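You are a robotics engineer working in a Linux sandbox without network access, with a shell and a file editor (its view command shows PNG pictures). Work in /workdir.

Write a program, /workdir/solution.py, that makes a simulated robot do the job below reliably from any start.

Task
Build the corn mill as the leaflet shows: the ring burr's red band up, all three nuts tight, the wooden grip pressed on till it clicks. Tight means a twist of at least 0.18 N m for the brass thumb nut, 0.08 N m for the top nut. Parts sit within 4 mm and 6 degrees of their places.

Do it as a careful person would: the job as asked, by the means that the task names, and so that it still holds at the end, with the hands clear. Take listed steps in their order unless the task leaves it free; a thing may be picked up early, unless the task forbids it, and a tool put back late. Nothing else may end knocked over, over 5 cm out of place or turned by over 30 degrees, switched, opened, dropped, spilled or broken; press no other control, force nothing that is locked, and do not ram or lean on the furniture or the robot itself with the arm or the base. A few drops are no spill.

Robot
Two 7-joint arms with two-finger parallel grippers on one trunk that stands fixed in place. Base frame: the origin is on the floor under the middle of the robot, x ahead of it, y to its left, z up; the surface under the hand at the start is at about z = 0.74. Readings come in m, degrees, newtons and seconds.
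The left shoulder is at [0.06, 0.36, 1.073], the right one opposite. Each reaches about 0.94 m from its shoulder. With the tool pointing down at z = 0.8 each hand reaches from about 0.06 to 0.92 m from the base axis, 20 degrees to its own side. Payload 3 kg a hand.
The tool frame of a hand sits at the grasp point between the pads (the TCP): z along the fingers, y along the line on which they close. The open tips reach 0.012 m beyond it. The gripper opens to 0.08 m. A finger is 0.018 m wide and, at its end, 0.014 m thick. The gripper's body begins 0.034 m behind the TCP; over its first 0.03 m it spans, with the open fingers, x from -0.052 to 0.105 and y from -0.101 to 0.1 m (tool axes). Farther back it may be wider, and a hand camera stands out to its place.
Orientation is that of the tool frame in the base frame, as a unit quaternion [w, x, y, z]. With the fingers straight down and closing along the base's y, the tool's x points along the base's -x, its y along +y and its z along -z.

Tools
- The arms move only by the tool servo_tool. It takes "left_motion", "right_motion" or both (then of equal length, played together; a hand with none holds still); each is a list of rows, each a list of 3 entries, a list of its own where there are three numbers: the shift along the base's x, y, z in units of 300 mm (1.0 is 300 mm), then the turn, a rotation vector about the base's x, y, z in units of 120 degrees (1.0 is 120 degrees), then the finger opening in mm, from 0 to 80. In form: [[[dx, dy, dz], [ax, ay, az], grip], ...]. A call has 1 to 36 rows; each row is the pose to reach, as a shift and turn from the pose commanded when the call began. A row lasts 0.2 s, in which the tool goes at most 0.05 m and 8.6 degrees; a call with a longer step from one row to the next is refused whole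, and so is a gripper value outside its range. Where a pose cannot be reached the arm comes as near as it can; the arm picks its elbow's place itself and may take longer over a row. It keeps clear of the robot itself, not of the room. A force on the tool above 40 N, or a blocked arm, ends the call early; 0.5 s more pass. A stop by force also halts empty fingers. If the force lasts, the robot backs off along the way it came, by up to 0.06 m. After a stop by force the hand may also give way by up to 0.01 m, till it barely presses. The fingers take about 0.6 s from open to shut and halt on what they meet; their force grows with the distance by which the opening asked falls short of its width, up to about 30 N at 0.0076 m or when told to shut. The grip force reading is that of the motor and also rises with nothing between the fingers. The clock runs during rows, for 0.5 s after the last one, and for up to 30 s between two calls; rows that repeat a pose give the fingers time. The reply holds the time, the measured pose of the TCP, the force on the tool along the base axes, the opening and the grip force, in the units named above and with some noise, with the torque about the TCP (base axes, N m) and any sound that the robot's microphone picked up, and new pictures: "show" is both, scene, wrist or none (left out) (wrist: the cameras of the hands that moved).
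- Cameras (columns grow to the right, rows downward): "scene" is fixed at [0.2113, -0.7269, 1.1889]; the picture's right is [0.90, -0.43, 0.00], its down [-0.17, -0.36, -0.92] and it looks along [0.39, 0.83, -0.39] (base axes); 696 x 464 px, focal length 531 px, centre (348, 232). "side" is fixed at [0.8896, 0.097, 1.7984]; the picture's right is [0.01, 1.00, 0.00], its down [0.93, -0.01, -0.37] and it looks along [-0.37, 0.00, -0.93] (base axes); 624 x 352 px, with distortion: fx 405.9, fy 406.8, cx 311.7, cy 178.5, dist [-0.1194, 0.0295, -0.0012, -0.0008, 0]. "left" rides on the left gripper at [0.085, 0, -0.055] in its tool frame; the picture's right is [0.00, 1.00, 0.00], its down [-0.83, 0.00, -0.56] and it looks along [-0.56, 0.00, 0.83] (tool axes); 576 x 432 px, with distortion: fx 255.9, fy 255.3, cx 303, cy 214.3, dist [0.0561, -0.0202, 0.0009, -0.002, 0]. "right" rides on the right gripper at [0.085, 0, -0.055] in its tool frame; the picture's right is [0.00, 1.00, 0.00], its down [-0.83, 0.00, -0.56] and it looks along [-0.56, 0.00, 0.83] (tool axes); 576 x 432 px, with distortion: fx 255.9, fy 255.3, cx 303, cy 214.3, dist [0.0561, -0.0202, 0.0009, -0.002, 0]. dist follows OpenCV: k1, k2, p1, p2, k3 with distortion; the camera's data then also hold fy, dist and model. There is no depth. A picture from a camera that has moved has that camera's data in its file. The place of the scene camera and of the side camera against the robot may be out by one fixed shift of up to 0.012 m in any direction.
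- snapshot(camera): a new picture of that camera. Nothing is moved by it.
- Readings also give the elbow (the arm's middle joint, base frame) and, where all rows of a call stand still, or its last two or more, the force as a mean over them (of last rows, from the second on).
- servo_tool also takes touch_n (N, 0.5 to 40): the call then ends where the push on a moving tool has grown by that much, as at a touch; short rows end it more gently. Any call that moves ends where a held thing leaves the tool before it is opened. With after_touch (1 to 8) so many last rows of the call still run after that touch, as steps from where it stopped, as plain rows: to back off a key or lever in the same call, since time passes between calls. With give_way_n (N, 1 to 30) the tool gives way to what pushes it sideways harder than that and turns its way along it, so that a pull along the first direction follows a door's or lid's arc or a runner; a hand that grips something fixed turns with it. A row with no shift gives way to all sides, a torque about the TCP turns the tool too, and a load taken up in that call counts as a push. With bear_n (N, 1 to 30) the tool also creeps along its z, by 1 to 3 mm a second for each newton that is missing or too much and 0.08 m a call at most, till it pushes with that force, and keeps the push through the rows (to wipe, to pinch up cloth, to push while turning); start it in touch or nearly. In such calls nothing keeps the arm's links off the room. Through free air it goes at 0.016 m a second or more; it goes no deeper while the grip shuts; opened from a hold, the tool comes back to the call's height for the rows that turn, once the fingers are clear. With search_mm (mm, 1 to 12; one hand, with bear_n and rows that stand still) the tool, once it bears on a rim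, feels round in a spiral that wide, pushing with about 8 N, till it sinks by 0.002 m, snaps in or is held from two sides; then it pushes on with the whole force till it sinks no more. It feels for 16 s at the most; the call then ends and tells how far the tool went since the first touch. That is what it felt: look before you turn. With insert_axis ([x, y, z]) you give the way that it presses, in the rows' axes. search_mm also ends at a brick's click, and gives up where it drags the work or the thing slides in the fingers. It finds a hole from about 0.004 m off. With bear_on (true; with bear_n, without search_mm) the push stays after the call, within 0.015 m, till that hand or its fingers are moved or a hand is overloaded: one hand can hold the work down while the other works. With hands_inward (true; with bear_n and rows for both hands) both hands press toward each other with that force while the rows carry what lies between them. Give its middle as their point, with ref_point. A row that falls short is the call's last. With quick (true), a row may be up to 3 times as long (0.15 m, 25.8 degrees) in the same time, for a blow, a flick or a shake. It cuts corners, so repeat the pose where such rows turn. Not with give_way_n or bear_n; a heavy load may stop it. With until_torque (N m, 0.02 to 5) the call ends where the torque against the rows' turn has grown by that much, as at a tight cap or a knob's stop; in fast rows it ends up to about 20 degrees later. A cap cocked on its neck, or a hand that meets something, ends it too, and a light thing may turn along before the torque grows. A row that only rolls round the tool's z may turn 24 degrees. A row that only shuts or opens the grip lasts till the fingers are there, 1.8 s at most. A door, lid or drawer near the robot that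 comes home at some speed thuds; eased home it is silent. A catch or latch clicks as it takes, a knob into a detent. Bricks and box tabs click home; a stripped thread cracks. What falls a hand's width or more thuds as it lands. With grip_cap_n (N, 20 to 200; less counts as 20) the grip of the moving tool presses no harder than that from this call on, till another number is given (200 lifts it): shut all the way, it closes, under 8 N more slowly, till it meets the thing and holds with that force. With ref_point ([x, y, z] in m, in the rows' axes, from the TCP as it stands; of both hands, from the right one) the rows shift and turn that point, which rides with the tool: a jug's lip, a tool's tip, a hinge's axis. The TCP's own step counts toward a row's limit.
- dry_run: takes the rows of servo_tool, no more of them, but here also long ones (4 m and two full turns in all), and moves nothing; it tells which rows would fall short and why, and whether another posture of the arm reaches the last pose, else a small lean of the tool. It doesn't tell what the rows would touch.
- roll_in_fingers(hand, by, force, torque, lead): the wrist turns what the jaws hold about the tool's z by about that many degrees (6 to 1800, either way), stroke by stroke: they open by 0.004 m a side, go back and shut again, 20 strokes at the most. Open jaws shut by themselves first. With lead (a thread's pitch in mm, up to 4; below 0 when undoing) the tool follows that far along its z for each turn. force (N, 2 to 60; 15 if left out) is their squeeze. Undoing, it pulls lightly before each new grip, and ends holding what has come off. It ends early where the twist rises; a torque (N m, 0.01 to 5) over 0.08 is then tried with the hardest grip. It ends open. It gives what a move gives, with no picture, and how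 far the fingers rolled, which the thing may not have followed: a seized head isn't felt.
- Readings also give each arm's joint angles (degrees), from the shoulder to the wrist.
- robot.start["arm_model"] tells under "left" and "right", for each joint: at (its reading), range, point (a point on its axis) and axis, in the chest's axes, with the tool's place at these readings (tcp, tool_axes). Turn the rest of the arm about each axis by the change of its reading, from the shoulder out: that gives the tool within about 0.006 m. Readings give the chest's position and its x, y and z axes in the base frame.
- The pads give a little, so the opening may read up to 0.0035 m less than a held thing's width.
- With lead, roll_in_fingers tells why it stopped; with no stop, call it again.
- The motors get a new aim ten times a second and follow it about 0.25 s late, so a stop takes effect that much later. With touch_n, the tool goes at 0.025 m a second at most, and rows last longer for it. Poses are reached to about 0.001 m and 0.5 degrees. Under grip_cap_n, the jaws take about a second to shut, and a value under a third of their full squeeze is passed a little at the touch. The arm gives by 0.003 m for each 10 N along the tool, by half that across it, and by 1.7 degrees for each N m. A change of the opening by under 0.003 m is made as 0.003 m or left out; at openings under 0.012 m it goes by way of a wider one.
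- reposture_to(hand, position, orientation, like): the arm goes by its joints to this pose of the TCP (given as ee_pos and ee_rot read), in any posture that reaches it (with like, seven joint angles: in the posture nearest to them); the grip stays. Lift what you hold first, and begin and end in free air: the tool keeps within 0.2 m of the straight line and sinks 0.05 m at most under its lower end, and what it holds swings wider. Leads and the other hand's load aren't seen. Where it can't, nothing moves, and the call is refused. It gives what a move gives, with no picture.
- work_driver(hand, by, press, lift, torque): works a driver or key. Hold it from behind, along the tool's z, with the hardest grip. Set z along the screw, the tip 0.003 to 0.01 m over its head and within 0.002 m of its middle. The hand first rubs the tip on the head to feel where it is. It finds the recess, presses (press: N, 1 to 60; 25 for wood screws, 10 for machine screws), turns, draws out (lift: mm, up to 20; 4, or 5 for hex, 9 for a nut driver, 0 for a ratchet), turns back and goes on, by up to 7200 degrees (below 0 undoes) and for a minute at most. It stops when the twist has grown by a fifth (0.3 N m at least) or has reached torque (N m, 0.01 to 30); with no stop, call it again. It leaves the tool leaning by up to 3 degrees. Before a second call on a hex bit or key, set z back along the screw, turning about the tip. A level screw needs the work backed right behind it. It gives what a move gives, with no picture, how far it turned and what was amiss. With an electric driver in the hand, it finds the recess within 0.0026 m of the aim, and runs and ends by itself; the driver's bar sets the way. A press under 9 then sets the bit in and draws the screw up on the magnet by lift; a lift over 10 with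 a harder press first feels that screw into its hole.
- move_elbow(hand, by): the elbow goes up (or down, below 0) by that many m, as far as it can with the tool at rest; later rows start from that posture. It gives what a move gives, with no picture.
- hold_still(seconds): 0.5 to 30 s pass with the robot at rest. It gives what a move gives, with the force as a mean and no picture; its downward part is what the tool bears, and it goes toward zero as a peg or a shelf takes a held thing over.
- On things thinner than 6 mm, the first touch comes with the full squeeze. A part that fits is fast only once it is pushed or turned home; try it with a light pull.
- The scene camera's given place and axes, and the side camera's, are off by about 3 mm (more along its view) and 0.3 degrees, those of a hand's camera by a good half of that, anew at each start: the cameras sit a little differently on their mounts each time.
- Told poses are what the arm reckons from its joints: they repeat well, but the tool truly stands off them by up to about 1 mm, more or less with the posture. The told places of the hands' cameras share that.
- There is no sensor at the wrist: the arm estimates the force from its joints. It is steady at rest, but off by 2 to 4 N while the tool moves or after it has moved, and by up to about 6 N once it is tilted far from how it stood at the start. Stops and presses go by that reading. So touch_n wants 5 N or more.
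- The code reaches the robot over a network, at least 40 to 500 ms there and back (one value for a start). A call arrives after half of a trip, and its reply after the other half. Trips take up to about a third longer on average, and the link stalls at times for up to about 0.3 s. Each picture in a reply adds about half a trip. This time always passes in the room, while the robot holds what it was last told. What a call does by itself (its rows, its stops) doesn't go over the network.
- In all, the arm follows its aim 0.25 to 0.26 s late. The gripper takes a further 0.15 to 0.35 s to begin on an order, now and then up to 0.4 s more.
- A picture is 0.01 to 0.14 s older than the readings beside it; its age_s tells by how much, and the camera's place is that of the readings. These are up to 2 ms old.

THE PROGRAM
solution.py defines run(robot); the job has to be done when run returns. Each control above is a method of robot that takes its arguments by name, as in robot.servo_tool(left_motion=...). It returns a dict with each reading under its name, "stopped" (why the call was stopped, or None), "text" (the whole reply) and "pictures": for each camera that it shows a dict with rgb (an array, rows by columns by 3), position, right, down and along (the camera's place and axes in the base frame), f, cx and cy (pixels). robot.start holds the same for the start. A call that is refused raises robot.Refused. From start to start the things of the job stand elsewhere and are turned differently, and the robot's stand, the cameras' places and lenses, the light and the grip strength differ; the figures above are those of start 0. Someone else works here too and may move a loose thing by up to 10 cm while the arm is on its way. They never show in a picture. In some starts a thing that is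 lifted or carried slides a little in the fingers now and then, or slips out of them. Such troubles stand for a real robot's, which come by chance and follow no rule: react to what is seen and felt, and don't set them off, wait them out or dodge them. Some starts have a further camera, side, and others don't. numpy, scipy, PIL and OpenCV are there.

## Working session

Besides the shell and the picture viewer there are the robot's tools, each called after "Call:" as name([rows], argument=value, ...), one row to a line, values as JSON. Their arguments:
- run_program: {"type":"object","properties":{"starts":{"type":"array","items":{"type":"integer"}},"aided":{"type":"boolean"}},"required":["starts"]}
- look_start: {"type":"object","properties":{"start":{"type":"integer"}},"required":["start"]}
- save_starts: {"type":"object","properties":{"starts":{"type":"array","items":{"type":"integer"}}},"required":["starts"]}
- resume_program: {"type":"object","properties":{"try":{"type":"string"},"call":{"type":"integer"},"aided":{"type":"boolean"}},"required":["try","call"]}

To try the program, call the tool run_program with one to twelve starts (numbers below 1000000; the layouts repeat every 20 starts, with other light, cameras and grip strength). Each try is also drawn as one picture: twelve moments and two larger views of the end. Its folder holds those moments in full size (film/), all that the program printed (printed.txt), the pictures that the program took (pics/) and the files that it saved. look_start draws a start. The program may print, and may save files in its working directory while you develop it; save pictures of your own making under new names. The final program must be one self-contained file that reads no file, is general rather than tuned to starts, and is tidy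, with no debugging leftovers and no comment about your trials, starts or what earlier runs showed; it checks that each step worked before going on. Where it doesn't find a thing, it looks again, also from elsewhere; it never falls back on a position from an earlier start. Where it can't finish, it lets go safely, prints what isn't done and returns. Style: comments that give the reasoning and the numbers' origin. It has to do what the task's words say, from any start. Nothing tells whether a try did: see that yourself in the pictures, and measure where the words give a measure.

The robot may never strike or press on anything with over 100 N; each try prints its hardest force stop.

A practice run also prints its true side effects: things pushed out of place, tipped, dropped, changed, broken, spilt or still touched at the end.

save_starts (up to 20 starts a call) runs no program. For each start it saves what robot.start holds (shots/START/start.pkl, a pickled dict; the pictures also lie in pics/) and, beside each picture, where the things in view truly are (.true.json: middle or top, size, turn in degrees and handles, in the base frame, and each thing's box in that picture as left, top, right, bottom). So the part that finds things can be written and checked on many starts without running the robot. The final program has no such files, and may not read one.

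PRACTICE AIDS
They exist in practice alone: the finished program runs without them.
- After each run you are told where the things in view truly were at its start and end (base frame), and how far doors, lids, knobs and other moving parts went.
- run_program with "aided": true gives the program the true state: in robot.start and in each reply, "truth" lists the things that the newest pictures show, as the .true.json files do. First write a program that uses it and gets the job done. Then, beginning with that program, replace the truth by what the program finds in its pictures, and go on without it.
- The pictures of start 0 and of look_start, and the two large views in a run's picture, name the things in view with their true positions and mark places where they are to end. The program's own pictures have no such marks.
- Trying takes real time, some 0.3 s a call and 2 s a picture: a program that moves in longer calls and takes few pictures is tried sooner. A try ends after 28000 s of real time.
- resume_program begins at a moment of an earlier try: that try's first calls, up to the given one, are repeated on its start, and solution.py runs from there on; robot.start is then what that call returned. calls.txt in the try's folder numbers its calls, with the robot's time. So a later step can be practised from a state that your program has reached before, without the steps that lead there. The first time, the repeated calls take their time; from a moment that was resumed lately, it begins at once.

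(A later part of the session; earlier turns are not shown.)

```bash
cd /workdir; cat src/g_porter.py
```

```text
# ---------------------------------------------------------------- finding, taking and putting down loose parts

@dataclass(eq=False)
class Hold:
    """A way to take a part."""
    width: float  # what the opening then reads, mm
    tool: np.ndarray  # the tool's pose in the part's axes
    cost: float = 0.0
    spare: float = 0.0  # how much wider than usual the fingers open, mm

    @property
    def opening(self):
        """For the way down to the part. Fingers that only press on it are shut all along."""
        return self.width and self.width + 14 + self.spare

    @property
    def release(self):
        return self.width + 8 + self.spare


@dataclass
class Plan:
    cost: float
    hold: Hold
    pick: Option
    place: Option = None


HOVER, NEAR = 60, 28  # mm over the hold: from where the hand looks at a part before it takes it
ABOVE_MILL = TABLE + 215 * MM  # the spindle's top is at 193 mm
FINGERS_ABOVE_MILL = ABOVE_MILL + 15 * MM  # for the TCP
IN_STAND = shift(z=6)  # the spindle's pose in its block


def cheapest(plans):
    return min(plans, key=lambda plan: plan.cost, default=None)


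def passes(part, pose, tool, opening):
    """Can the open hand go straight down to a part, or up from it?"""
    return all(apart(hand_shape(round(opening)), raised(tool, height), part.shape, pose) > 1 * MM
               for height in (0, 8, 16, 25, 40))


def landings(part, offset):
    """The poses over the base's origin in which a part that is held so can be let go, the most upright first.

    The hand tilts by 75 degrees at most. Where it would touch the table, the part falls the last mm.
    """
    upright = 0 if abs(offset[1, 2]) > 0.7 else math.degrees(math.atan2(offset[0, 2], -offset[2, 2]))
    for tilt in np.linspace(np.clip(upright, -75, 75), np.clip(upright - math.copysign(90, upright), -75, 75), 19):
        pose = part.shape.laid(hand_down(0, tilt) @ offset, np.zeros(2))
        fall = max(0.0, 2 * MM - hand_shape(80).height(pose @ inverse(offset)))
        if fall < 9 * MM:
            yield moved(pose, UP * fall)


def turning_holds(part):
    """Holds on a part that has fallen over, those first that leave it most upright.

    The fingers close along the level line across its axis, so that it rises as the hand tilts the other way. Where
    there is no room for that, they take a short part by its ends, just to bring it into the open.
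    """
    pose, shape, holds = part.pose, part.shape, []
    bearing, steep = math.degrees(math.atan2(pose[1, 2], pose[0, 2])), abs(pose[2, 2])
    grasps = [(width, apply(pose, UP * z * MM) + y * MM * turn("z", bearing + side)[:3, 1], side)
              for width, y, z in part.waists for side in range(0, 360, 30 if steep > 0.99 else 180)]
    if steep < 0.35 and shape.high[2] < 40 * MM:
        near_top = apply(pose, shape.middle) + UP * (shape.high[0] - 8 * MM)
        grasps += [(shape.high[2] / MM, near_top, side) for side in (90, 270)]
    for (width, place, side), tilt in product(grasps, range(-60, 61, 10)):
        tool = moved(hand_down(bearing + side, tilt), place)
        rise = max(0.0, 2 - hand_shape(80).height(tool) / MM)  # up to 13 mm, the pads still reach the part's axis
        hold = Hold(width, inverse(pose) @ raised(tool, rise))
        landing = next(landings(part, inverse(hold.tool)), None)
        if rise < 13 and landing is not None and passes(part, pose, pose @ hold.tool, hold.opening) and passes(
                part, landing, landing @ hold.tool, hold.release):
            tilted = 2 + 2 * (landing @ hold.tool)[2, 2]  # 0 for a hand that ends upright, 2 for a level one
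            hold.cost = lean_of(landing) / 5 + (rise + part.shape.height(landing) / MM) / 3 + tilted
            holds.append(hold)
    return sorted(holds, key=lambda hold: hold.cost)


def rakes(part, ahead):
    """Places for the shut fingers close behind a part that has fallen over, to push it ahead over the table."""
    pose, bearing = part.pose, math.degrees(math.atan2(ahead[1], ahead[0]))
    for yaw, tilt in product(range(0, 360, 90), (0, 25, 50, -20)):
        tool = moved(hand_down(bearing + yaw, tilt), apply(pose, part.shape.middle))
        tool = raised(tool, 2.5 - hand_shape(0).height(tool) / MM)
        starts = (moved(tool, -back * MM * ahead) for back in range(12, 100, 3))
        if (start := next((each for each in starts if passes(part, pose, each, 0)), None)) is not None:
            yield Hold(0, inverse(pose) @ moved(start, -3 * MM * ahead), cost=abs(tilt) / 25)


class Porter:
    def __init__(self, robot, things, mill):
        readings = dict(robot.start)
        self.robot, self.things, self.mill = robot, things, mill
        self.arms = [Arm(robot, side, readings) for side in ("left", "right")]
        self.eyes = Eyes(robot, self.arms, things)
        self.planner = Planner(self.arms, things, mill)
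        self.tries = Counter()  # how often an arm or a hold has been tried in this step
        self.last_sides = np.zeros((2, 3))  # the tool's y in the last two views
        self.slid = Counter()  # how often a hand has slid each thing over the table

    # -------- looking

    def survey(self, leaflet, wall):
        """Each hand looks at its half of the table twice, from well above the leaflet's top (0.27 m)."""
        views = {arm: [] for arm in self.arms}
        for x, y, z, tilt in ((0.45, 0.28, 1.18, 40), (0.56, 0.22, 1.20, 15)):  # the camera's place
            for arm, sign in zip(self.arms, (1, -1)):
                arm.set_grip(80)
                tool = moved(hand_down(0, tilt), [x, y * sign, z]) @ shift(*-self.eyes.mounts[arm][:3, 3] / MM)
                self.planner.hop(arm, arm.kinematics.easiest(tool))
            for arm in self.arms:
                views[arm].append((self.eyes.shoot(arm), arm.pose))
        for arm in self.arms:
            self.eyes.calibrate(arm, [self.robot.start["pictures"][arm.side]] + [shot for shot, _ in views[arm]])
        pictures = [self.eyes.develop(arm, *view) for arm in self.arms for view in views[arm]]
        bare, viewed = map_table(pictures)
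        self.eyes.table = find_table(bare, viewed)
        wall.pose = on_table(self.eyes.table[1, 0], 0)
        leaflet.pose = self.eyes.measure(leaflet, find_leaflet(bare, self.eyes.table), pictures, 9, (-1.5, 0, 1.5)).pose
        wall.lost = leaflet.lost = False
        self.eyes.search(self.missing(), pictures)

    def missing(self):
        return [thing for thing in self.things if thing.lost and thing.tint]

    def view(self, point, distance, tilts=(30, 10)):
        """A picture of a point, from a side that a hand gets to well and hasn't just looked from; else None."""
        ahead = apply(self.eyes.mounts[self.arms[0]], np.array([0, 0, distance]))
        hands = [hand_down(yaw, tilt) for yaw in range(0, 360, 45) for tilt in tilts]
        tools = [moved(hand, point - apply(hand, ahead)) for hand in hands]
        sides = np.array([hand[:3, 1] for hand in hands])
        stale = 2 * (sides @ self.last_sides.T).max(1)
        options = self.planner.options(self.arms, [[raised(tool, HOVER), tool] for tool in tools], 80)
        for option in sorted(options, key=lambda option: option.cost + stale[option.number])[:4]:
            with suppress(NoWay):
                self.planner.start(option)
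                option.arm.set_grip(80)
                option.arm.advance(option.way[-1], 10)
                self.last_sides = np.array([self.last_sides[1], sides[option.number]])
                return self.eyes.look(option.arm)
        return None

    def seek_in_stand(self, part):
        """The spindle may have slid back into its block."""
        last = part.pose
        self.find(part.stand)
        part.ride_on(part.stand)
        part.offset = IN_STAND
        picture = self.view(apply(part.pose, part.shape.middle), 0.25, (10, -10))
        if not (picture and self.locate(part, picture)):
            part.pose = last
            part.lose()

    def seek_fallen(self, part, picture):
        """Looks closely, from three sides, at what might be a fallen part in a picture."""
        for spot in self.eyes.spots(part, [picture])[:4]:
            close = [self.view(spot, 0.18 + part.shape.radius, (10, -10)) for _ in range(3 * part.lost)]
            if any(close):
                self.eyes.examine(part, spot, [*filter(None, close), picture])

    def find(self, thing):
        """Looks for a lost thing where it was last, and then all over the table."""
        if thing.lost and thing.stand:
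            self.seek_in_stand(thing)
        low, high = self.eyes.table
        places = [np.array([x, y, TABLE]) for x in (low[0] + 0.18, high[0] - 0.25)
                  for y in np.linspace(low[1] + 0.15, high[1] - 0.15, 4)]
        if thing.pose is not None:
            last = np.r_[thing.pose[:2, 3], TABLE]
            places = [last] + sorted(places, key=lambda place: np.linalg.norm(place - last))
        for place in places:
            picture = self.view(place, 0.36) if thing.lost else None
            if picture:
                self.eyes.search(self.missing(), [picture])
                if thing.lost and thing.fell:
                    self.seek_fallen(thing, picture)
        if thing.lost:
            thing.fell = bool(thing.waists)  # the next search reckons with that, too
            raise Trouble(f"the {thing.name} is nowhere to be seen")

    def locate(self, part, picture):
        """Measures a part and what it stands on, and tells whether they are there."""
        if part.root is self.mill:
            self.eyes.measure_mill(self.mill, picture)
        else:
            self.eyes.confirm(part.root, picture)
        if part.root.lost:
            return False
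        return part.root is not part.stand or self.eyes.measure_pin(part, picture)

    # -------- choosing an arm, a hold and a way

    def movable(self, *but):
        """The things on the table that a hand can move out of the way."""
        roots = [thing.root for thing in self.planner.standing() if thing.holds]
        return [root for root in roots if not root.lost and root not in [self.mill, *(thing.root for thing in but)]]

    def picks(self, part, hold, arms, onward=lambda tool: [], waiting=(), load=None):
        """Plans to get down to a part. `onward` gives the poses that the hand has to go on to from there."""
        tools = [part.pose @ twist @ hold.tool for twist in part.turns[:1 if part.fell else None]]
        ways = [[raised(tool, HOVER), raised(tool, NEAR), tool, *onward(tool)] for tool in tools]
        options = self.planner.options(arms, ways, hold.opening, load, [part], self.movable(part, *waiting))
        return [Plan(option.cost + hold.cost + self.tries[option.arm, hold] ** 2 + self.tries[option.arm],
                     hold, option) for option in options]

    def plan_carry(self, part, way, twists):
        """The best arm and hold to pick a part up and to take it along a way, twisted about its axis as suits."""
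        plans = []
        for hold in sorted(part.holds, key=lambda hold: hold.cost):
            if plans and cheapest(plans).cost < hold.cost + 1.5:
                break
            ways = [[pose @ twist @ hold.tool for pose in way] for twist in twists]
            places = self.planner.options(self.arms, ways, hold.release, (part.shape, inverse(hold.tool)), [part],
                                          self.movable(part))
            for plan in self.picks(part, hold, {place.arm for place in places}) if places else ():
                place = next(place for place in places if place.arm is plan.pick.arm)
                plans.append(Plan(plan.cost + place.cost, hold, plan.pick, place))
        return cheapest(plans)

    def plan_slide(self, part, spots, waiting=()):
        """The best way to slide a part straight to one of some spots, which are given best first."""
        holds = [hold for hold in part.slides if self.picks(part, hold, self.arms, waiting=waiting)]
        middle, ignore, plans = apply(part.pose, part.shape.middle), [part, *self.movable()], []
        enough = min(3 * MM, self.planner.room(part.shape, part.pose, ignore) - 2 * MM)  # it may lean on something
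        for spot in spots if holds or part.fell else ():
            offset = np.r_[spot - middle[:2], 0]
            path = [moved(part.pose, share * offset) for share in np.linspace(0, 1, 12)]
            if min(self.planner.room(part.shape, pose, ignore) for pose in path) > enough:
                for hold in rakes(part, unit(offset)) if part.fell else holds:
                    plans += self.picks(part, hold, self.arms, lambda tool: [moved(tool, offset)], waiting,
                                        None if part.fell else (part.shape, inverse(hold.tool)))
            if plans and (cheapest(plans).cost < 10 or len(plans) > 40):
                break
        return cheapest(plans)

    def free_spots(self, part, keep_clear, toll=0.15):
        """Places on the table for a part's middle, the best first: roomy, near, and well within both arms' reach.

        `toll` is how much room a longer way has to gain.
        """
        low, high = self.eyes.table
        points = CELLS[::4, ::4].reshape(-1, 3) + UP * 20 * MM
        placed = [(thing.shape, thing.pose) for thing in self.planner.standing([part])] + list(keep_clear)
        room = np.min([shape.distance(apply(inverse(pose), points)) for shape, pose in placed]
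                      + [*(points[:, :2] - low).T, *(high - points[:, :2]).T], 0) - part.shape.radius
        way = np.linalg.norm(points - apply(part.pose, part.shape.middle), axis=1)
        cost = (toll * way - np.minimum(room, 0.09)
                + 0.3 * np.maximum(0, np.linalg.norm((points[:, :2] - [0.55, 0]) * [2, 1], axis=1) - 0.3))
        # A part that has fallen into a corner may have to come out by way of a narrow place.
        usable = (room + part.shape.radius > 30 * MM) & (way > 40 * MM) if part.fell else room > 10 * MM
        spots = []
        for point in points[usable][np.argsort(cost[usable]), :2]:
            if all(np.linalg.norm(point - spot) > 50 * MM for spot in spots):
                spots.append(point)
        return spots

    # -------- handling

    def surround(self, part, plan):
        """Takes the open fingers down to a part, and looks twice on the way: someone may have moved things."""
        arm, hold = plan.pick.arm, plan.hold
        self.tries.update([arm, (arm, hold)])
        part.pose = planned = part.pose @ part.turns[plan.pick.number]
        arm.set_grip(hold.opening)
        self.planner.start(plan.pick)
        for height in (NEAR, 4):
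            picture = self.eyes.look(arm)
            self.locate(part, picture)
            self.eyes.review(picture, part.root)
            if part.root.lost or gap(part.pose, planned) > 10 * MM:
                self.tries.subtract([arm, (arm, hold)])
                raise Trouble(f"the {part.name} isn't where it was")
            tool = part.pose @ hold.tool
            if self.planner.rate([arm.pose, tool], hold.opening - 1, ignore=[part])[0] == np.inf:
                raise Trouble(f"there is no room beside the {part.name}")
            if arm.advance(raised(tool, height), 5) > 4:
                raise Trouble(f"the hand met something on its way to the {part.name}")
        arm.move(tool, 2)

    def pinch(self, part, plan):
        """Shuts the fingers on a part; their opening tells whether they got it."""
        arm = plan.pick.arm
        self.surround(part, plan)
        arm.set_grip(0)
        if not -5 < arm.opening - plan.hold.width < 3:  # the pads give by up to 3.5 mm
            arm.set_grip(plan.hold.opening)
            if part.root is not self.mill:
                part.lose()
            raise Trouble(f"the fingers didn't get the {part.name}")
        return arm

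    def take(self, part, plan):
        """Lifts a part. A look before that tells how it sits in the fingers, as its height is still known."""
        arm = self.pinch(part, plan)
        if part.base is None:
            found = self.eyes.measure(part, part.pose, [self.eyes.look(arm)], 4)
            part.pose = found.pose if found.support > FOUND else part.pose
        lift = max(HOVER, (ABOVE_MILL - part.pose[2, 3]) / MM if part.root is self.mill else 0)
        part.ride_on(arm)
        arm.held, arm.release = part, max(plan.hold.release, part.holds[0].release)
        arm.move(raised(arm.pose, lift), 15)
        return arm

    def slide(self, part, plan):
        arm = self.pinch(part, plan)
        start = arm.pose
        arm.move(moved(start, plan.pick.way[-1][:3, 3] - plan.pick.way[-2][:3, 3]), 8, touch_n=15)
        part.pose = moved(part.pose, arm.pose[:3, 3] - start[:3, 3])
        self.slid[part] += 1
        arm.set_grip(plan.hold.opening)
        arm.move(raised(arm.pose, HOVER))
        if part.fell:
            part.lose()
        else:
            self.eyes.confirm(part, self.eyes.look(arm))

    def plan_landing(self, arm, keep_clear):
        """Where the held part goes: back into its stand, or on a free spot. Gives that stand, the pose and the way."""
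        part, spots = arm.held, self.free_spots(arm.held, keep_clear)[:12]
        attitudes = list(landings(part, part.offset))[::-1 if part.stand else 1]  # what needs a stand is laid flat
        choices = ((None, [moved(turn("z", yaw) @ landing, [*spot, 0]) for yaw in range(0, 360, 30)])
                   for landing in attitudes for spot in spots)
        if part.stand:
            choices = chain([(part.stand, [part.stand.pose @ IN_STAND @ twist for twist in part.turns])], choices)
        for stand, poses in choices:
            ways = [[raised(pose, height) @ inverse(part.offset) for height in (HOVER, 2)] for pose in poses]
            if options := self.planner.options([arm], ways, arm.release, None if stand else (part.shape, part.offset)):
                return stand, poses[options[0].number], options[0]
        raise Trouble(f"there is no place to put the {part.name} down")

    def put_down(self, arm, keep_clear=()):
        part = arm.held
        stand, pose, option = self.plan_landing(arm, keep_clear)
        self.planner.start(option)
        picture = self.eyes.look(arm)
        with suppress(Trouble):  # then it is lowered as it was taken
            self.eyes.measure_load(part, picture)
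        self.eyes.review(picture, stand)
        if stand:
            planned = stand.pose
            self.eyes.confirm(stand, picture)
            pose = stand.pose @ inverse(planned) @ pose
            if stand.lost or gap(stand.pose, planned) > 10 * MM or not arm.lower(raised(pose, -1)):
                raise Trouble(f"the {part.name} doesn't go back into its stand")
        elif self.planner.room(part.shape, pose) < 1.5 * MM:
            raise Trouble(f"the spot for the {part.name} is taken")
        stands = stand or arm.sink(raised(pose, -1)) and lean_of(pose) < 4 and part.shape.height(pose) < 3 * MM
        arm.let_go(stand)
        arm.move(raised(arm.pose, HOVER))
        if stands:
            part.pose = pose if stand else part.shape.laid(turn("z", yaw_of(pose)), apply(pose, part.shape.middle))
            self.locate(part, self.eyes.look(arm))
        else:
            part.lose()
            self.find(part)

    def plan_lift(self, part, waiting):
        plans = []
        for hold in turning_holds(part) if part.fell else sorted(part.holds, key=lambda hold: hold.cost):
            if plans and cheapest(plans).cost < hold.cost + 0.5:
                break
            plans += self.picks(part, hold, self.arms, waiting=waiting)
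        return cheapest(plans)

    def set_aside(self, part, keep_clear=(), waiting=()):
        """Moves a part to a roomy spot, and stands it up. `waiting` are the parts for whose sake that is done."""
        lift = self.plan_lift(part, waiting)
        toll = 0.9 / 3 ** self.slid[part]  # a short slide first; if that didn't help, a longer one
        plan = lift or self.plan_slide(part, self.free_spots(part, keep_clear, toll), waiting)
        if plan is None:
            raise Trouble(f"no hand gets at the {part.name}")
        self.clear(plan.pick.blockers, [*keep_clear, *plan.pick.sweep], [*waiting, part])
        if lift:
            self.put_down(self.take(part, plan), keep_clear)
        else:
            self.slide(part, plan)

    def clear(self, blockers, keep_clear, waiting):
        for blocker in dict.fromkeys(blockers):
            self.set_aside(blocker, keep_clear, waiting)

    def fetch(self, part, way, twists):
        """Brings a part to the start of a way, after clearing that. Gives the arm and the part's twist on the way."""
        for _ in range(6):
            self.find(part.root)
            plan = None if part.fell else self.plan_carry(part, way, twists)
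            if plan is None:  # it can't be held as needed, as it stands or lies
                self.set_aside(part)
            elif blockers := plan.pick.blockers + plan.place.blockers:
                self.clear(blockers[:1], plan.pick.sweep + plan.place.sweep, [])
            else:
                arm = self.take(part, plan)
                self.planner.travel(arm, plan.place.joints)
                return arm, twists[plan.place.number]
        raise Trouble(f"no hand can fit the {part.name}")

    def recover(self):
        """After trouble the hands rise clear, and what they hold goes back on the table."""
        for arm in self.arms:
            if not arm.held and arm.grip == 0 and arm.opening > 1.5:
                arm.set_grip(arm.opening + 14)
            low = (ABOVE_MILL - arm.held.pose[2, 3] if arm.held else FINGERS_ABOVE_MILL - arm.pose[2, 3]) / MM
            if low > 0:
                arm.move(raised(arm.pose, low), touch_n=15)
            if arm.held:
                self.put_down(arm)
```

```bash
cd /workdir; cat src/c_arms.py src/d_planner.py
```

```text
# ---------------------------------------------------------------- the arms

TOUCH = 6  # N; the force reading is off by up to 4 N while the arm moves


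class Trouble(Exception):
    """A step didn't work; the message says how."""


class Slip(Trouble):
    """The held part has left the fingers."""


class NoWay(Trouble):
    """There is no free way for a move, or the robot refuses it. Nothing has moved."""


class Kinematics:
    """One arm's geometry, from the axes that the robot tells. Joint angles are in radians; all works on batches."""

    def __init__(self, model, chest):
        self.at = np.radians(model["at"])
        self.low, self.high = np.radians(model["range"]).T
        self.points = np.array(model["point"]) + chest
        self.axes = unit(np.array(model["axis"], float))
        self.mirror = np.sign(self.axes[0, 2])  # the left arm is the right one's mirror image
        self.column = np.linspace(self.points[0], self.points[0] - 0.3 * UP, 7)  # what the shoulder stands on
        self.cross = np.array([np.cross(np.eye(3), axis) for axis in self.axes])
        self.tool = moved(np.eye(4), np.array(model["tcp"]) + chest)
        self.tool[:3, :3] = Rotation.from_matrix(np.array(model["tool_axes"]).T).as_matrix()

    def chain(self, joints):
        """The tool's pose, and each joint's point and axis."""
        angle = (np.atleast_2d(joints) - self.at)[..., None, None]
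        steps = np.tile(np.eye(4), angle.shape[:2] + (1, 1))
        steps[..., :3, :3] += np.sin(angle) * self.cross + (1 - np.cos(angle)) * (self.cross @ self.cross)
        steps[..., :3, 3] = self.points - (steps[..., :3, :3] @ self.points[..., None])[..., 0]
        for joint in range(1, 7):
            steps[:, joint] = steps[:, joint - 1] @ steps[:, joint]
        points = (steps[..., :3, :3] @ self.points[..., None])[..., 0] + steps[..., :3, 3]
        return steps[:, 6] @ self.tool, points, (steps[..., :3, :3] @ self.axes[..., None])[..., 0]

    def jacobian(self, joints):
        """The tool's pose and how it follows the joints; a radian of turn weighs like 0.3 m."""
        tool, points, axes = self.chain(joints)
        return tool, np.concatenate([np.cross(axes, tool[:, None, :3, 3] - points), 0.3 * axes], 2).transpose(0, 2, 1)

    def solve(self, poses, seeds, rounds=25, relax=0.0):
        """Damped least squares. With relax, the spare freedom takes the joints off their limits."""
        joints = np.array(seeds, float)
        middle, half = (self.high + self.low) / 2, (self.high - self.low) / 2
        for count in range(rounds):
            tool, jacobian = self.jacobian(joints)
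            twist = Rotation.from_matrix(poses[:, :3, :3] @ tool[:, :3, :3].transpose(0, 2, 1)).as_rotvec()
            error = np.c_[poses[:, :3, 3] - tool[:, :3, 3], 0.3 * twist]
            wish = -((joints - middle) / half) ** 7 * relax * (count < rounds - 6)
            rest = error[..., None] - jacobian @ wish[..., None]
            back = jacobian.transpose(0, 2, 1)
            change = wish + (back @ np.linalg.solve(jacobian @ back + 1e-4 * np.eye(6), rest))[..., 0]
            change /= np.maximum(1, np.abs(change).max(1) / 0.35)[:, None]
            joints = np.clip(joints + change, self.low, self.high)
        return joints, np.linalg.norm(error, axis=1) < 1 * MM

    def strain(self, joints):
        """How awkward postures are: near a joint's limit, a singularity or the arm's own links. About 0 is easy."""
        joints = np.atleast_2d(joints)
        room = np.degrees(np.minimum(joints - self.low, self.high - joints))
        tool, jacobian = self.jacobian(joints)
        weakest = np.linalg.svd(jacobian, compute_uv=False)[:, -1]
        return ((np.maximum(0, 1 - room / 22) ** 2).sum(1) * 6 + np.maximum(0, 1 - weakest / 0.09) ** 2 * 8
                + 0.35 * joints[:, 2] ** 2 + 0.2 * joints[:, 4] ** 2)

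    def postures(self, poses):
        """Six postures for each pose, in six blocks, and their strains (infinite where the pose wasn't reached)."""
        away = poses[:, :3, 3] - self.points[0]
        bearing = np.arctan2(away[:, 1], away[:, 0]) * self.mirror
        # The search starts with the elbow up or swung to either side, and the last joint wound either way.
        seeds = np.radians([[swing, 15, -swing, 130, 0, 45, roll] for swing in (0, -55, 55) for roll in (-140, 40)])
        seeds = (seeds[:, None] + bearing[:, None] * np.eye(7)[0]).reshape(-1, 7)
        joints, reached = self.solve(np.tile(poses, (6, 1, 1)), np.clip(seeds, self.low, self.high), 45, 0.5)
        return joints, np.where(reached, self.strain(joints), np.inf)

    def easiest(self, pose):
        joints, strain = self.postures(pose[None])
        return joints[strain.argmin()]

    def links(self, joints):
        """Centres of the balls that wrap the arm from its shoulder to its last joint.

        Shoulder and elbow are over 0.2 m wide, and the forearm passes the wrist on the inner side, 0.13 m out.
        """
        tool, points, axes = self.chain(joints)
        shoulder, upper, elbow, wrist, flange = (points[:, joint] for joint in (1, 2, 3, 4, 6))
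        ahead, inward = self.mirror * axes[:, 4], self.mirror * axes[:, 5]
        corners = np.stack([shoulder - 0.07 * axes[:, 1], shoulder + 0.07 * axes[:, 1], shoulder, upper,
                            elbow - 0.055 * axes[:, 3], elbow + 0.055 * axes[:, 3], wrist - 0.31 * ahead, wrist,
                            wrist - 0.2 * ahead + 0.03 * inward, wrist + 0.075 * inward, wrist,
                            flange - 0.14 * tool[:, :3, 2]], 1)
        return np.concatenate(np.linspace(corners[:, :-1], corners[:, 1:], 7), 1)

    def balls(self, joints):
        """Centres of balls that wrap the whole arm in one posture, with its column and its hand."""
        hand = apply(self.chain(joints)[0][0], hand_shape(80).outline[::50])
        return np.vstack([self.column, self.links(joints)[0], hand])


class Arm:
    """One arm with its hand. All moves are worked out from the measured pose."""

    def __init__(self, robot, side, readings):
        self.robot, self.side, self.readings = robot, side, readings
        self.kinematics = Kinematics(robot.start["arm_model"][side], np.array(robot.start["chest position"]))
        self.grip = 80.0  # the opening asked for, mm
        self.held = None  # the part in the fingers
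        self.release = 80.0  # the opening that lets go of it
        self.clicked = False  # the microphone picked up a snap
        self.berth = 0.0  # the extra room that its links are given, once they have touched something
        # Where it waits: out on its own side, where the other arm never needs to go.
        sign = -self.kinematics.mirror
        self.parking = self.kinematics.easiest(moved(hand_down(45 * sign), [0.30, 0.70 * sign, 1.15]))

    def reading(self, name):
        return np.array(self.readings[f"{self.side}_{name}"], float)

    @property
    def pose(self):
        pose = moved(np.eye(4), self.reading("ee_pos"))
        pose[:3, :3] = Rotation.from_quat(np.roll(self.reading("ee_rot"), -1)).as_matrix()
        return pose

    @property
    def joints(self):
        return np.radians(self.reading("joint angles"))

    @property
    def opening(self):
        return float(self.reading("gripper_width")) / MM

    @property
    def force(self):
        """The force on the tool, in N. Its zero drifts by a few N from posture to posture."""
        return self.reading("contact_force")

    @property
    def push(self):
        return self.force[2]

    def call(self, control, **arguments):
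        try:
            reply = getattr(self.robot, control)(**arguments)
        except self.robot.Refused as refusal:
            raise NoWay(f"the {self.side} arm can't move so") from refusal
        self.readings.update(reply)
        self.clicked |= bool(re.search("heard.*(snap|click)", reply["text"]))
        if self.held and (self.opening < 1.5 or "left the tool" in (reply["stopped"] or "")):
            part, self.held = self.held, None
            part.lose()
            raise Slip(f"the {part.name} slipped out of the fingers")
        if "leant on" in reply["text"]:
            self.berth += 10 * MM
            raise Trouble(f"the {self.side} arm touched something")
        return reply

    def servo(self, rows, **options):
        """Rows of (shift in m, rotation vector in degrees). Tells whether a stop that the options ask for came."""
        motion = [[list(offset / 0.3), list(twist / 120), float(self.grip)] for offset, twist in rows]
        stopped = self.call("servo_tool", **{f"{self.side}_motion": motion}, **options)["stopped"]
        if stopped and not options:
            raise Trouble(f"the {self.side} arm was stopped: {stopped}")
        return bool(stopped)

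    def move(self, target, step=20.0, **options):
        """Goes straight to a pose, by `step` mm a row (0.2 s)."""
        offset, twist = target[:3, 3] - self.pose[:3, 3], rotation_between(self.pose, target)
        count = max(1, math.ceil(max(np.linalg.norm(offset) / MM / step, np.linalg.norm(twist) / min(8, step))))
        for done in range(0, count, 36):
            shares = np.arange(1, min(36, count - done) + 1) / count
            if self.servo([(offset * share, twist * share) for share in shares], **options):
                return True
        return False

    def put(self, pose, step=20.0, **options):
        """Moves so that the held part gets to a pose."""
        return self.move(pose @ inverse(self.held.offset), step, **options)

    def advance(self, target, step=4.0):
        """Moves till it meets something, and tells the mm that are left. A first stop may be the reading's drift."""
        if self.move(target, step, touch_n=TOUCH) and gap(self.pose, target) > 3 * MM:
            self.move(moved(self.pose, 1.5 * MM * unit(self.pose[:3, 3] - target[:3, 3])))
            self.move(target, step, touch_n=TOUCH)
        return gap(self.pose, target) / MM

    def sink(self, goal):
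        """Lowers the held part straight to a pose, and tells whether it got there."""
        self.advance(goal @ inverse(self.held.offset), 3)
        return self.held.pose[2, 3] - goal[2, 3] < 3.5 * MM

    def lower(self, goal):
        """Like `sink`, but where the part lands on a rim, the hand feels round for the hole.

        A loose pin is dragged along by that, so at last the part is lifted and set down 2 mm to each side.
        """
        part, free = self.held, self.push
        if self.sink(goal):
            return True
        for _ in range(2):
            self.stay(3, bear_n=9, search_mm=4, insert_axis=[0, 0, -1])
            self.unload(free)
            if self.sink(moved(part.pose, UP * min(0, goal[2, 3] - part.pose[2, 3]))):
                return True
        for bearing in range(0, 360, 60):
            aside = moved(goal, 2 * MM * turn("z", bearing)[:3, 0])
            self.move(raised(self.pose, 2))
            self.put(moved(aside, UP * (part.pose[2, 3] - aside[2, 3])), touch_n=2 * TOUCH)
            if self.sink(aside):
                return True
        return False

    def roll(self, degrees, step=24.0, sink=0.0, **options):
        """Turns the downward tool clockwise as seen from above, going down by `sink` mm meanwhile."""
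        if count := math.ceil(abs(degrees) / step):
            shares, axis = np.arange(1, count + 1) / count, self.pose[:3, 2]
            self.servo([(axis * sink * MM * share, axis * degrees * share) for share in shares], **options)

    def nudge(self, offset, **options):
        """Shifts the arm's aim by a few mm, however far the tool follows."""
        if np.any(offset):
            self.servo([(offset * MM * share, np.zeros(3)) for share in (0.5, 1)], **options)

    def stay(self, rows=1, **options):
        return self.servo([(np.zeros(3), np.zeros(3))] * rows, **options)

        self.grip = min(80.0, opening)
        self.stay(2)

    def let_go(self, base=None):
        """Opens the fingers; the part stays on the table, or on another thing."""
        self.held.ride_on(base)
        self.held = None
        self.set_grip(self.release)

    def press(self, force, free):
        """Shifts the arm's aim till the downward tool pushes with a force. `free` is the reading in free air."""
        for _ in range(6):
            missing = force + self.force - free
            if np.linalg.norm(missing) < 2.5:
                break
            self.nudge(np.clip(missing * [0.25, 0.25, 0.42], -7, 7))  # mm for each N: the give of arm and pads

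    def unload(self, free):
        """Rises till the push is back at what it read in free air. The arm gives by 0.3 mm for each N."""
        for _ in range(8):
            if self.push < free + 3.5:
                break
            self.nudge(UP * min(0.3 * (self.push - free), 5))

    def reposture(self, joints):
        pose = self.kinematics.chain(joints)[0][0]
        orientation = np.roll(Rotation.from_matrix(pose[:3, :3]).as_quat(), 1)
        stopped = self.call("reposture_to", hand=self.side, position=list(pose[:3, 3]), orientation=list(orientation),
                            like=list(np.degrees(joints)))["stopped"]
        if stopped:
            raise Trouble(f"the {self.side} arm was stopped on its way: {stopped}")


# ---------------------------------------------------------------- what stands where, and ways among it

@dataclass(eq=False)
class Thing:
    name: str
    shape: Shape
    tint: tuple = None  # see Picture.tints
    symmetry: int = 0  # after how many degrees about its axis it is as before; 0 if it is round
    holds: tuple = ()  # how the hand can take it
    slides: tuple = ()  # how the hand can slide it over the table, where it can't take it
    waists: tuple = ()  # where the hand can take it once it has fallen over: (width, y, z) in mm
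    base: object = None  # the thing or the arm that it rides on; None on the table
    offset: np.ndarray = None  # its pose in the axes of that

    def __post_init__(self):
        self.lost = self.offset is None  # it has to be looked for
        self.fell = False  # it may lie any way
        self.stand = self.base  # what it is put back on; None for the table

    @property
    def pose(self):
        if self.base is None:
            return self.offset
        return None if self.base.pose is None else self.base.pose @ self.offset

    @pose.setter
    def pose(self, pose):
        self.offset = pose if self.base is None else inverse(self.base.pose) @ pose

    @property
    def root(self):
        """The lowest thing of the stack that it is in."""
        return self.base.root if isinstance(self.base, Thing) else self

    @property
    def turns(self):
        """The turns about its axis that make no difference to it."""
        return [turn("z", yaw) for yaw in range(0, 360, self.symmetry or 15)]

    @property
    def oriented(self):
        """Does a turn about the vertical make a difference to it?"""
        return bool(self.symmetry or self.fell)

    def ride_on(self, base):
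        pose, self.base = self.pose, base
        self.pose, self.lost, self.fell = pose, False, False

    def lose(self):
        """It has to be sought on the table, under where it was. The flat parts land as they were held."""
        self.offset, self.base = on_table(*self.pose[:2, 3], yaw_of(self.pose)), None
        self.lost, self.fell = True, bool(self.waists)


@dataclass
class Option:
    """A way that an arm can go."""
    cost: float
    arm: Arm
    number: int  # which of the ways that were offered
    way: list  # the tool's poses
    joints: np.ndarray  # the posture at its start
    sweep: list  # (shape, pose) of the hand and its load along it
    blockers: list  # what has to be moved first


FAR = 40 * MM  # clearances beyond this are all the same
LINK_RADIUS = 60 * MM
SELF_GAP = 29 * MM  # the robot refuses postures in which it comes nearer to itself


def apart(shape, pose, other, other_pose):
    """Distance between two shapes, up to FAR."""
    relative = inverse(other_pose) @ pose
    middle = apply(relative, shape.middle)
    if np.linalg.norm(middle - np.clip(middle, other.low, other.high)) > shape.radius + FAR:
        return FAR
    return min(other.nearest(apply(relative, shape.outline), FAR),
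               shape.nearest(apply(inverse(relative), other.outline), FAR))


class Planner:
    """Clearances in the room, and travel by ways that keep them."""

    def __init__(self, arms, things, mill):
        self.arms, self.things, self.mill = arms, things, mill

    def other(self, arm):
        return next(each for each in self.arms if each is not arm)

    def standing(self, ignore=()):
        ignore = [*ignore, *(arm.held for arm in self.arms)]
        return [t for t in self.things if t.pose is not None and t not in ignore and t.root not in ignore]

    def room(self, shape, pose, ignore=()):
        """Distance of a shape from the nearest thing."""
        return min([FAR] + [apart(shape, pose, t.shape, t.pose) for t in self.standing(ignore)])

    def link_room(self, arm, joints, parked=False):
        """For each posture: how far the links are from the table and the things, and the arm from the other one."""
        far, other = LINK_RADIUS + 2 * FAR, self.other(arm)
        tools, balls = arm.kinematics.chain(joints)[0], arm.kinematics.links(joints)
        things = [t.shape.nearest(apply(inverse(t.pose), balls), far) for t in self.standing()]
        outer = np.min([*things, balls[..., 2].min(1) - TABLE], 0) - arm.berth
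        its = other.kinematics.balls(other.parking if parked else other.joints)
        in_hand = (np.vstack([its, arm.kinematics.column]) - tools[:, None, :3, 3]) @ tools[:, :3, :3]
        inner = np.minimum(hand_shape(80).nearest(in_hand, far),
                           cdist(balls.reshape(-1, 3), its).reshape(len(balls), -1).min(1) - LINK_RADIUS)
        # The robot itself guards the gap between its arms, so a third of the room does there.
        return np.minimum(outer - LINK_RADIUS, 3 * (inner - LINK_RADIUS - SELF_GAP))

    def travel_room(self, arm, joints):
        """The least clearance of the whole arm with its load."""
        tool = arm.kinematics.chain(joints)[0][0]
        shapes = [(hand_shape(round(arm.opening)), tool)]
        shapes += [(arm.held.shape, tool @ arm.held.offset)] if arm.held else []
        return min(*self.link_room(arm, joints), *(min(self.room(shape, at), shape.height(at)) for shape, at in shapes))

    def passable(self, arm, start, end, end_rooms):
        """Can the joints turn evenly from one posture to another?

        25 mm of room are asked, except near ends that have less themselves.
        """
        path = np.linspace(start, end, 3 + int(np.abs(end - start).max() / math.radians(0.5)))
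        tools = arm.kinematics.chain(path)[0]
        hand = np.array([apply(tool, corners_of(hand_shape(0))) for tool in tools])
        steps = np.linalg.norm(np.diff(np.concatenate([hand, arm.kinematics.links(path)], 1), axis=0), axis=2).max(1)
        next_look = 0.0
        for joints, tool, covered in zip(path[1:-1], tools[1:], np.cumsum(steps)):
            if covered >= next_look:  # nothing can be met before some point of the arm has moved by the room it had
                room = self.travel_room(arm, joints)
                if room < min(25 * MM, *(0.7 * end_rooms + 0.08 * np.array([gap(tool, at) for at in tools[[0, -1]]]))):
                    return False
                next_look = covered + room
        return True

    def hops(self, arm, start, end):
        """The robot turns its joints evenly only if the tool stays near the straight line, so long ways are halved."""
        places = arm.kinematics.chain(np.linspace(start, end, 9))[0][:, :3, 3]
        bulge = np.linalg.norm(places - np.linspace(places[0], places[-1], 9), axis=1).max()
        sink = min(places[0, 2], places[-1, 2]) - places[:, 2].min()
        if bulge < 0.12 and sink < 0.03 and np.abs(end - start).max() < math.radians(200):
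            return [end]
        return self.hops(arm, start, (start + end) / 2) + self.hops(arm, (start + end) / 2, end)

    @staticmethod
    def ladder(arm, joints):
        """Postures with the tool higher and higher over its place, or as near to that as the arm gets."""
        kinematics = arm.kinematics
        pose, rungs = kinematics.chain(joints)[0][0], [joints]
        for rise in np.arange(0.05, max(0.06, TABLE + 0.45 - pose[2, 3]), 0.06):
            joints = kinematics.solve(moved(pose, UP * rise)[None], joints[None], 10)[0][0]
            rungs.append(np.clip(joints, kinematics.low + 0.08, kinematics.high - 0.08))
        return rungs

    def route(self, arm, goal):
        """The shortest free way to a posture, by the ladders over both ends and their middle, or with the arm drawn in.

        Only the links on what is so far the shortest way get checked.
        """
        start = arm.joints
        ladders = [self.ladder(arm, joints) for joints in (start, goal, (start + goal) / 2)]
        drawn_in = [np.r_[ladder[0][0], np.radians([-10, 0, 120, 0, 70]), ladder[0][6]] for ladder in ladders]
        nodes = np.array([start, goal] + [rung for ladder in ladders for rung in ladder[1:]] + drawn_in)
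        rooms = np.array([self.travel_room(arm, joints) for joints in nodes])
        usable = (rooms > np.clip(0.7 * rooms[:2].min(), 0, 25 * MM)) | (np.arange(len(nodes)) < 2)
        nodes, rooms = nodes[usable], rooms[usable]
        lengths = np.abs(nodes[:, None] - nodes).max(2) + 0.7  # each hop also takes time to start and stop
        checked = set()
        while True:
            total, previous = dijkstra(lengths, indices=1, return_predecessors=True)
            if np.isinf(total[0]):
                return None
            path = [0]
            while path[-1] != 1:
                path.append(previous[path[-1]])
            for a, b in zip(path, path[1:]):
                if (a, b) not in checked and not self.passable(arm, nodes[a], nodes[b], rooms[[a, b]]):
                    lengths[a, b] = lengths[b, a] = np.inf
                    break
                checked.add((a, b))
            else:
                return [hop for a, b in zip(path, path[1:]) for hop in self.hops(arm, nodes[a], nodes[b])]

    def hop(self, arm, joints, splits=2):
        """The robot refuses a few hops that look fine from here; those are tried in halves."""
        try:
            arm.reposture(joints)
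        except NoWay:
            if not splits:
                raise
            self.hop(arm, (arm.joints + joints) / 2, splits - 1)
            self.hop(arm, joints, splits - 1)

    def travel(self, arm, goal):
        route = self.route(arm, goal)
        if route is None:
            raise NoWay(f"no free way for the {arm.side} arm")
        for joints in route:
            self.hop(arm, joints)

    def park(self, arm):
        if np.abs(arm.joints - arm.parking).max() > 0.1:
            self.travel(arm, arm.parking)

    def start(self, option):
        """Takes an arm to the start of its way, and the other one out of it."""
        self.park(self.other(option.arm))
        self.travel(option.arm, option.joints)

    def postures_along(self, arm, ways):
        """For each way of tool poses: the best posture to start it in, and what the worst moment of it then costs."""
        kinematics = arm.kinematics
        starts, costs = [], []
        # Near the shoulder a posture may serve one end of a way only, so it is sought from both ends.
        for order in (slice(None), slice(None, None, -1)):
            joints, cost = kinematics.postures(ways[:, order][:, 0])
            poses, postures = np.tile(ways, (6, 1, 1, 1)).transpose(1, 0, 2, 3), [joints]
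            for targets in poses[order][1:]:
                joints, reached = kinematics.solve(targets, postures[-1], 12)
                smooth = reached & (np.abs(joints - postures[-1]).max(1) < math.radians(40))
                cost = np.where(smooth, np.maximum(cost, kinematics.strain(joints)), np.inf)
                postures.append(joints)
            postures, alive = postures[order], cost < np.inf
            if alive.any():
                above = [kinematics.solve(shift(z=z) @ poses[0], postures[0], 6)[0] for z in (55, 130)]
                room = np.min([self.link_room(arm, each[alive], parked=True) for each in above + postures], 0)
                cost[alive] += np.where(room > 4 * MM, 8 * np.maximum(0, 1 - room / (30 * MM)) ** 2, np.inf)
            starts.append(postures[0])
            costs.append(cost)
        starts, costs = np.reshape(starts, (-1, len(ways), 7)), np.reshape(costs, (-1, len(ways)))
        return starts[costs.argmin(0), np.arange(len(ways))], costs.min(0)

    def rate(self, way, opening, load=None, ignore=(), movable=()):
        """A way's cost, sweep and blockers. Room costs nothing from 12 mm on; under 1.5 mm the way is blocked."""
        hand = hand_shape(round(opening))
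        if hand.height(way[-1]) < 1 * MM:
            return np.inf, [], []
        poses = [between(start, end, share) for start, end in pairwise(way[::-1])
                 for share in np.linspace(0, 1, 2 + int(gap(start, end) / (25 * MM)))]
        hands = [(hand, pose) for pose in poses]
        sweep = hands + ([(load[0], pose @ load[1]) for pose in poses] if load else [])
        fitting = load and (way[-1] @ load[1])[2, 3] > TABLE + 3 * MM  # then the load is meant to touch the mill
        least, blockers = FAR, []
        for thing in sorted(self.standing(ignore), key=lambda thing: thing.root in movable):
            room, pose = FAR, thing.pose
            for placed in hands if fitting and thing.root is self.mill else sweep:
                room = min(room, apart(*placed, thing.shape, pose))
                if room < 1.5 * MM:
                    break
            if thing.root in movable and room < 4 * MM:  # it may have been seen from afar only
                blockers.append(thing.root)
            elif room < 1.5 * MM:
                return np.inf, [], []
            else:
                least = min(least, room)
        return 8 * max(0.0, 1 - least / (12 * MM)) ** 2 + 15 * len(blockers), sweep, blockers

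    def options(self, arms, ways, opening, load=None, ignore=(), movable=()):
        """The ways (lists of tool poses) that an arm can go, the cheapest first. A load is (shape, pose in hand)."""
        rated = [self.rate(way, opening, load, ignore, movable) for way in ways]
        free, found = [number for number, (cost, *_) in enumerate(rated) if cost < np.inf], []
        for arm in arms if free else ():
            for number, joints, strain in zip(free, *self.postures_along(arm, np.array(ways)[free])):
                cost, sweep, blockers = rated[number]
                if strain < np.inf:
                    cost += strain + 0.1 * np.abs(joints - arm.joints).max()
                    found.append(Option(cost, arm, number, ways[number], joints, sweep, blockers))
        return sorted(found, key=lambda option: option.cost)
```

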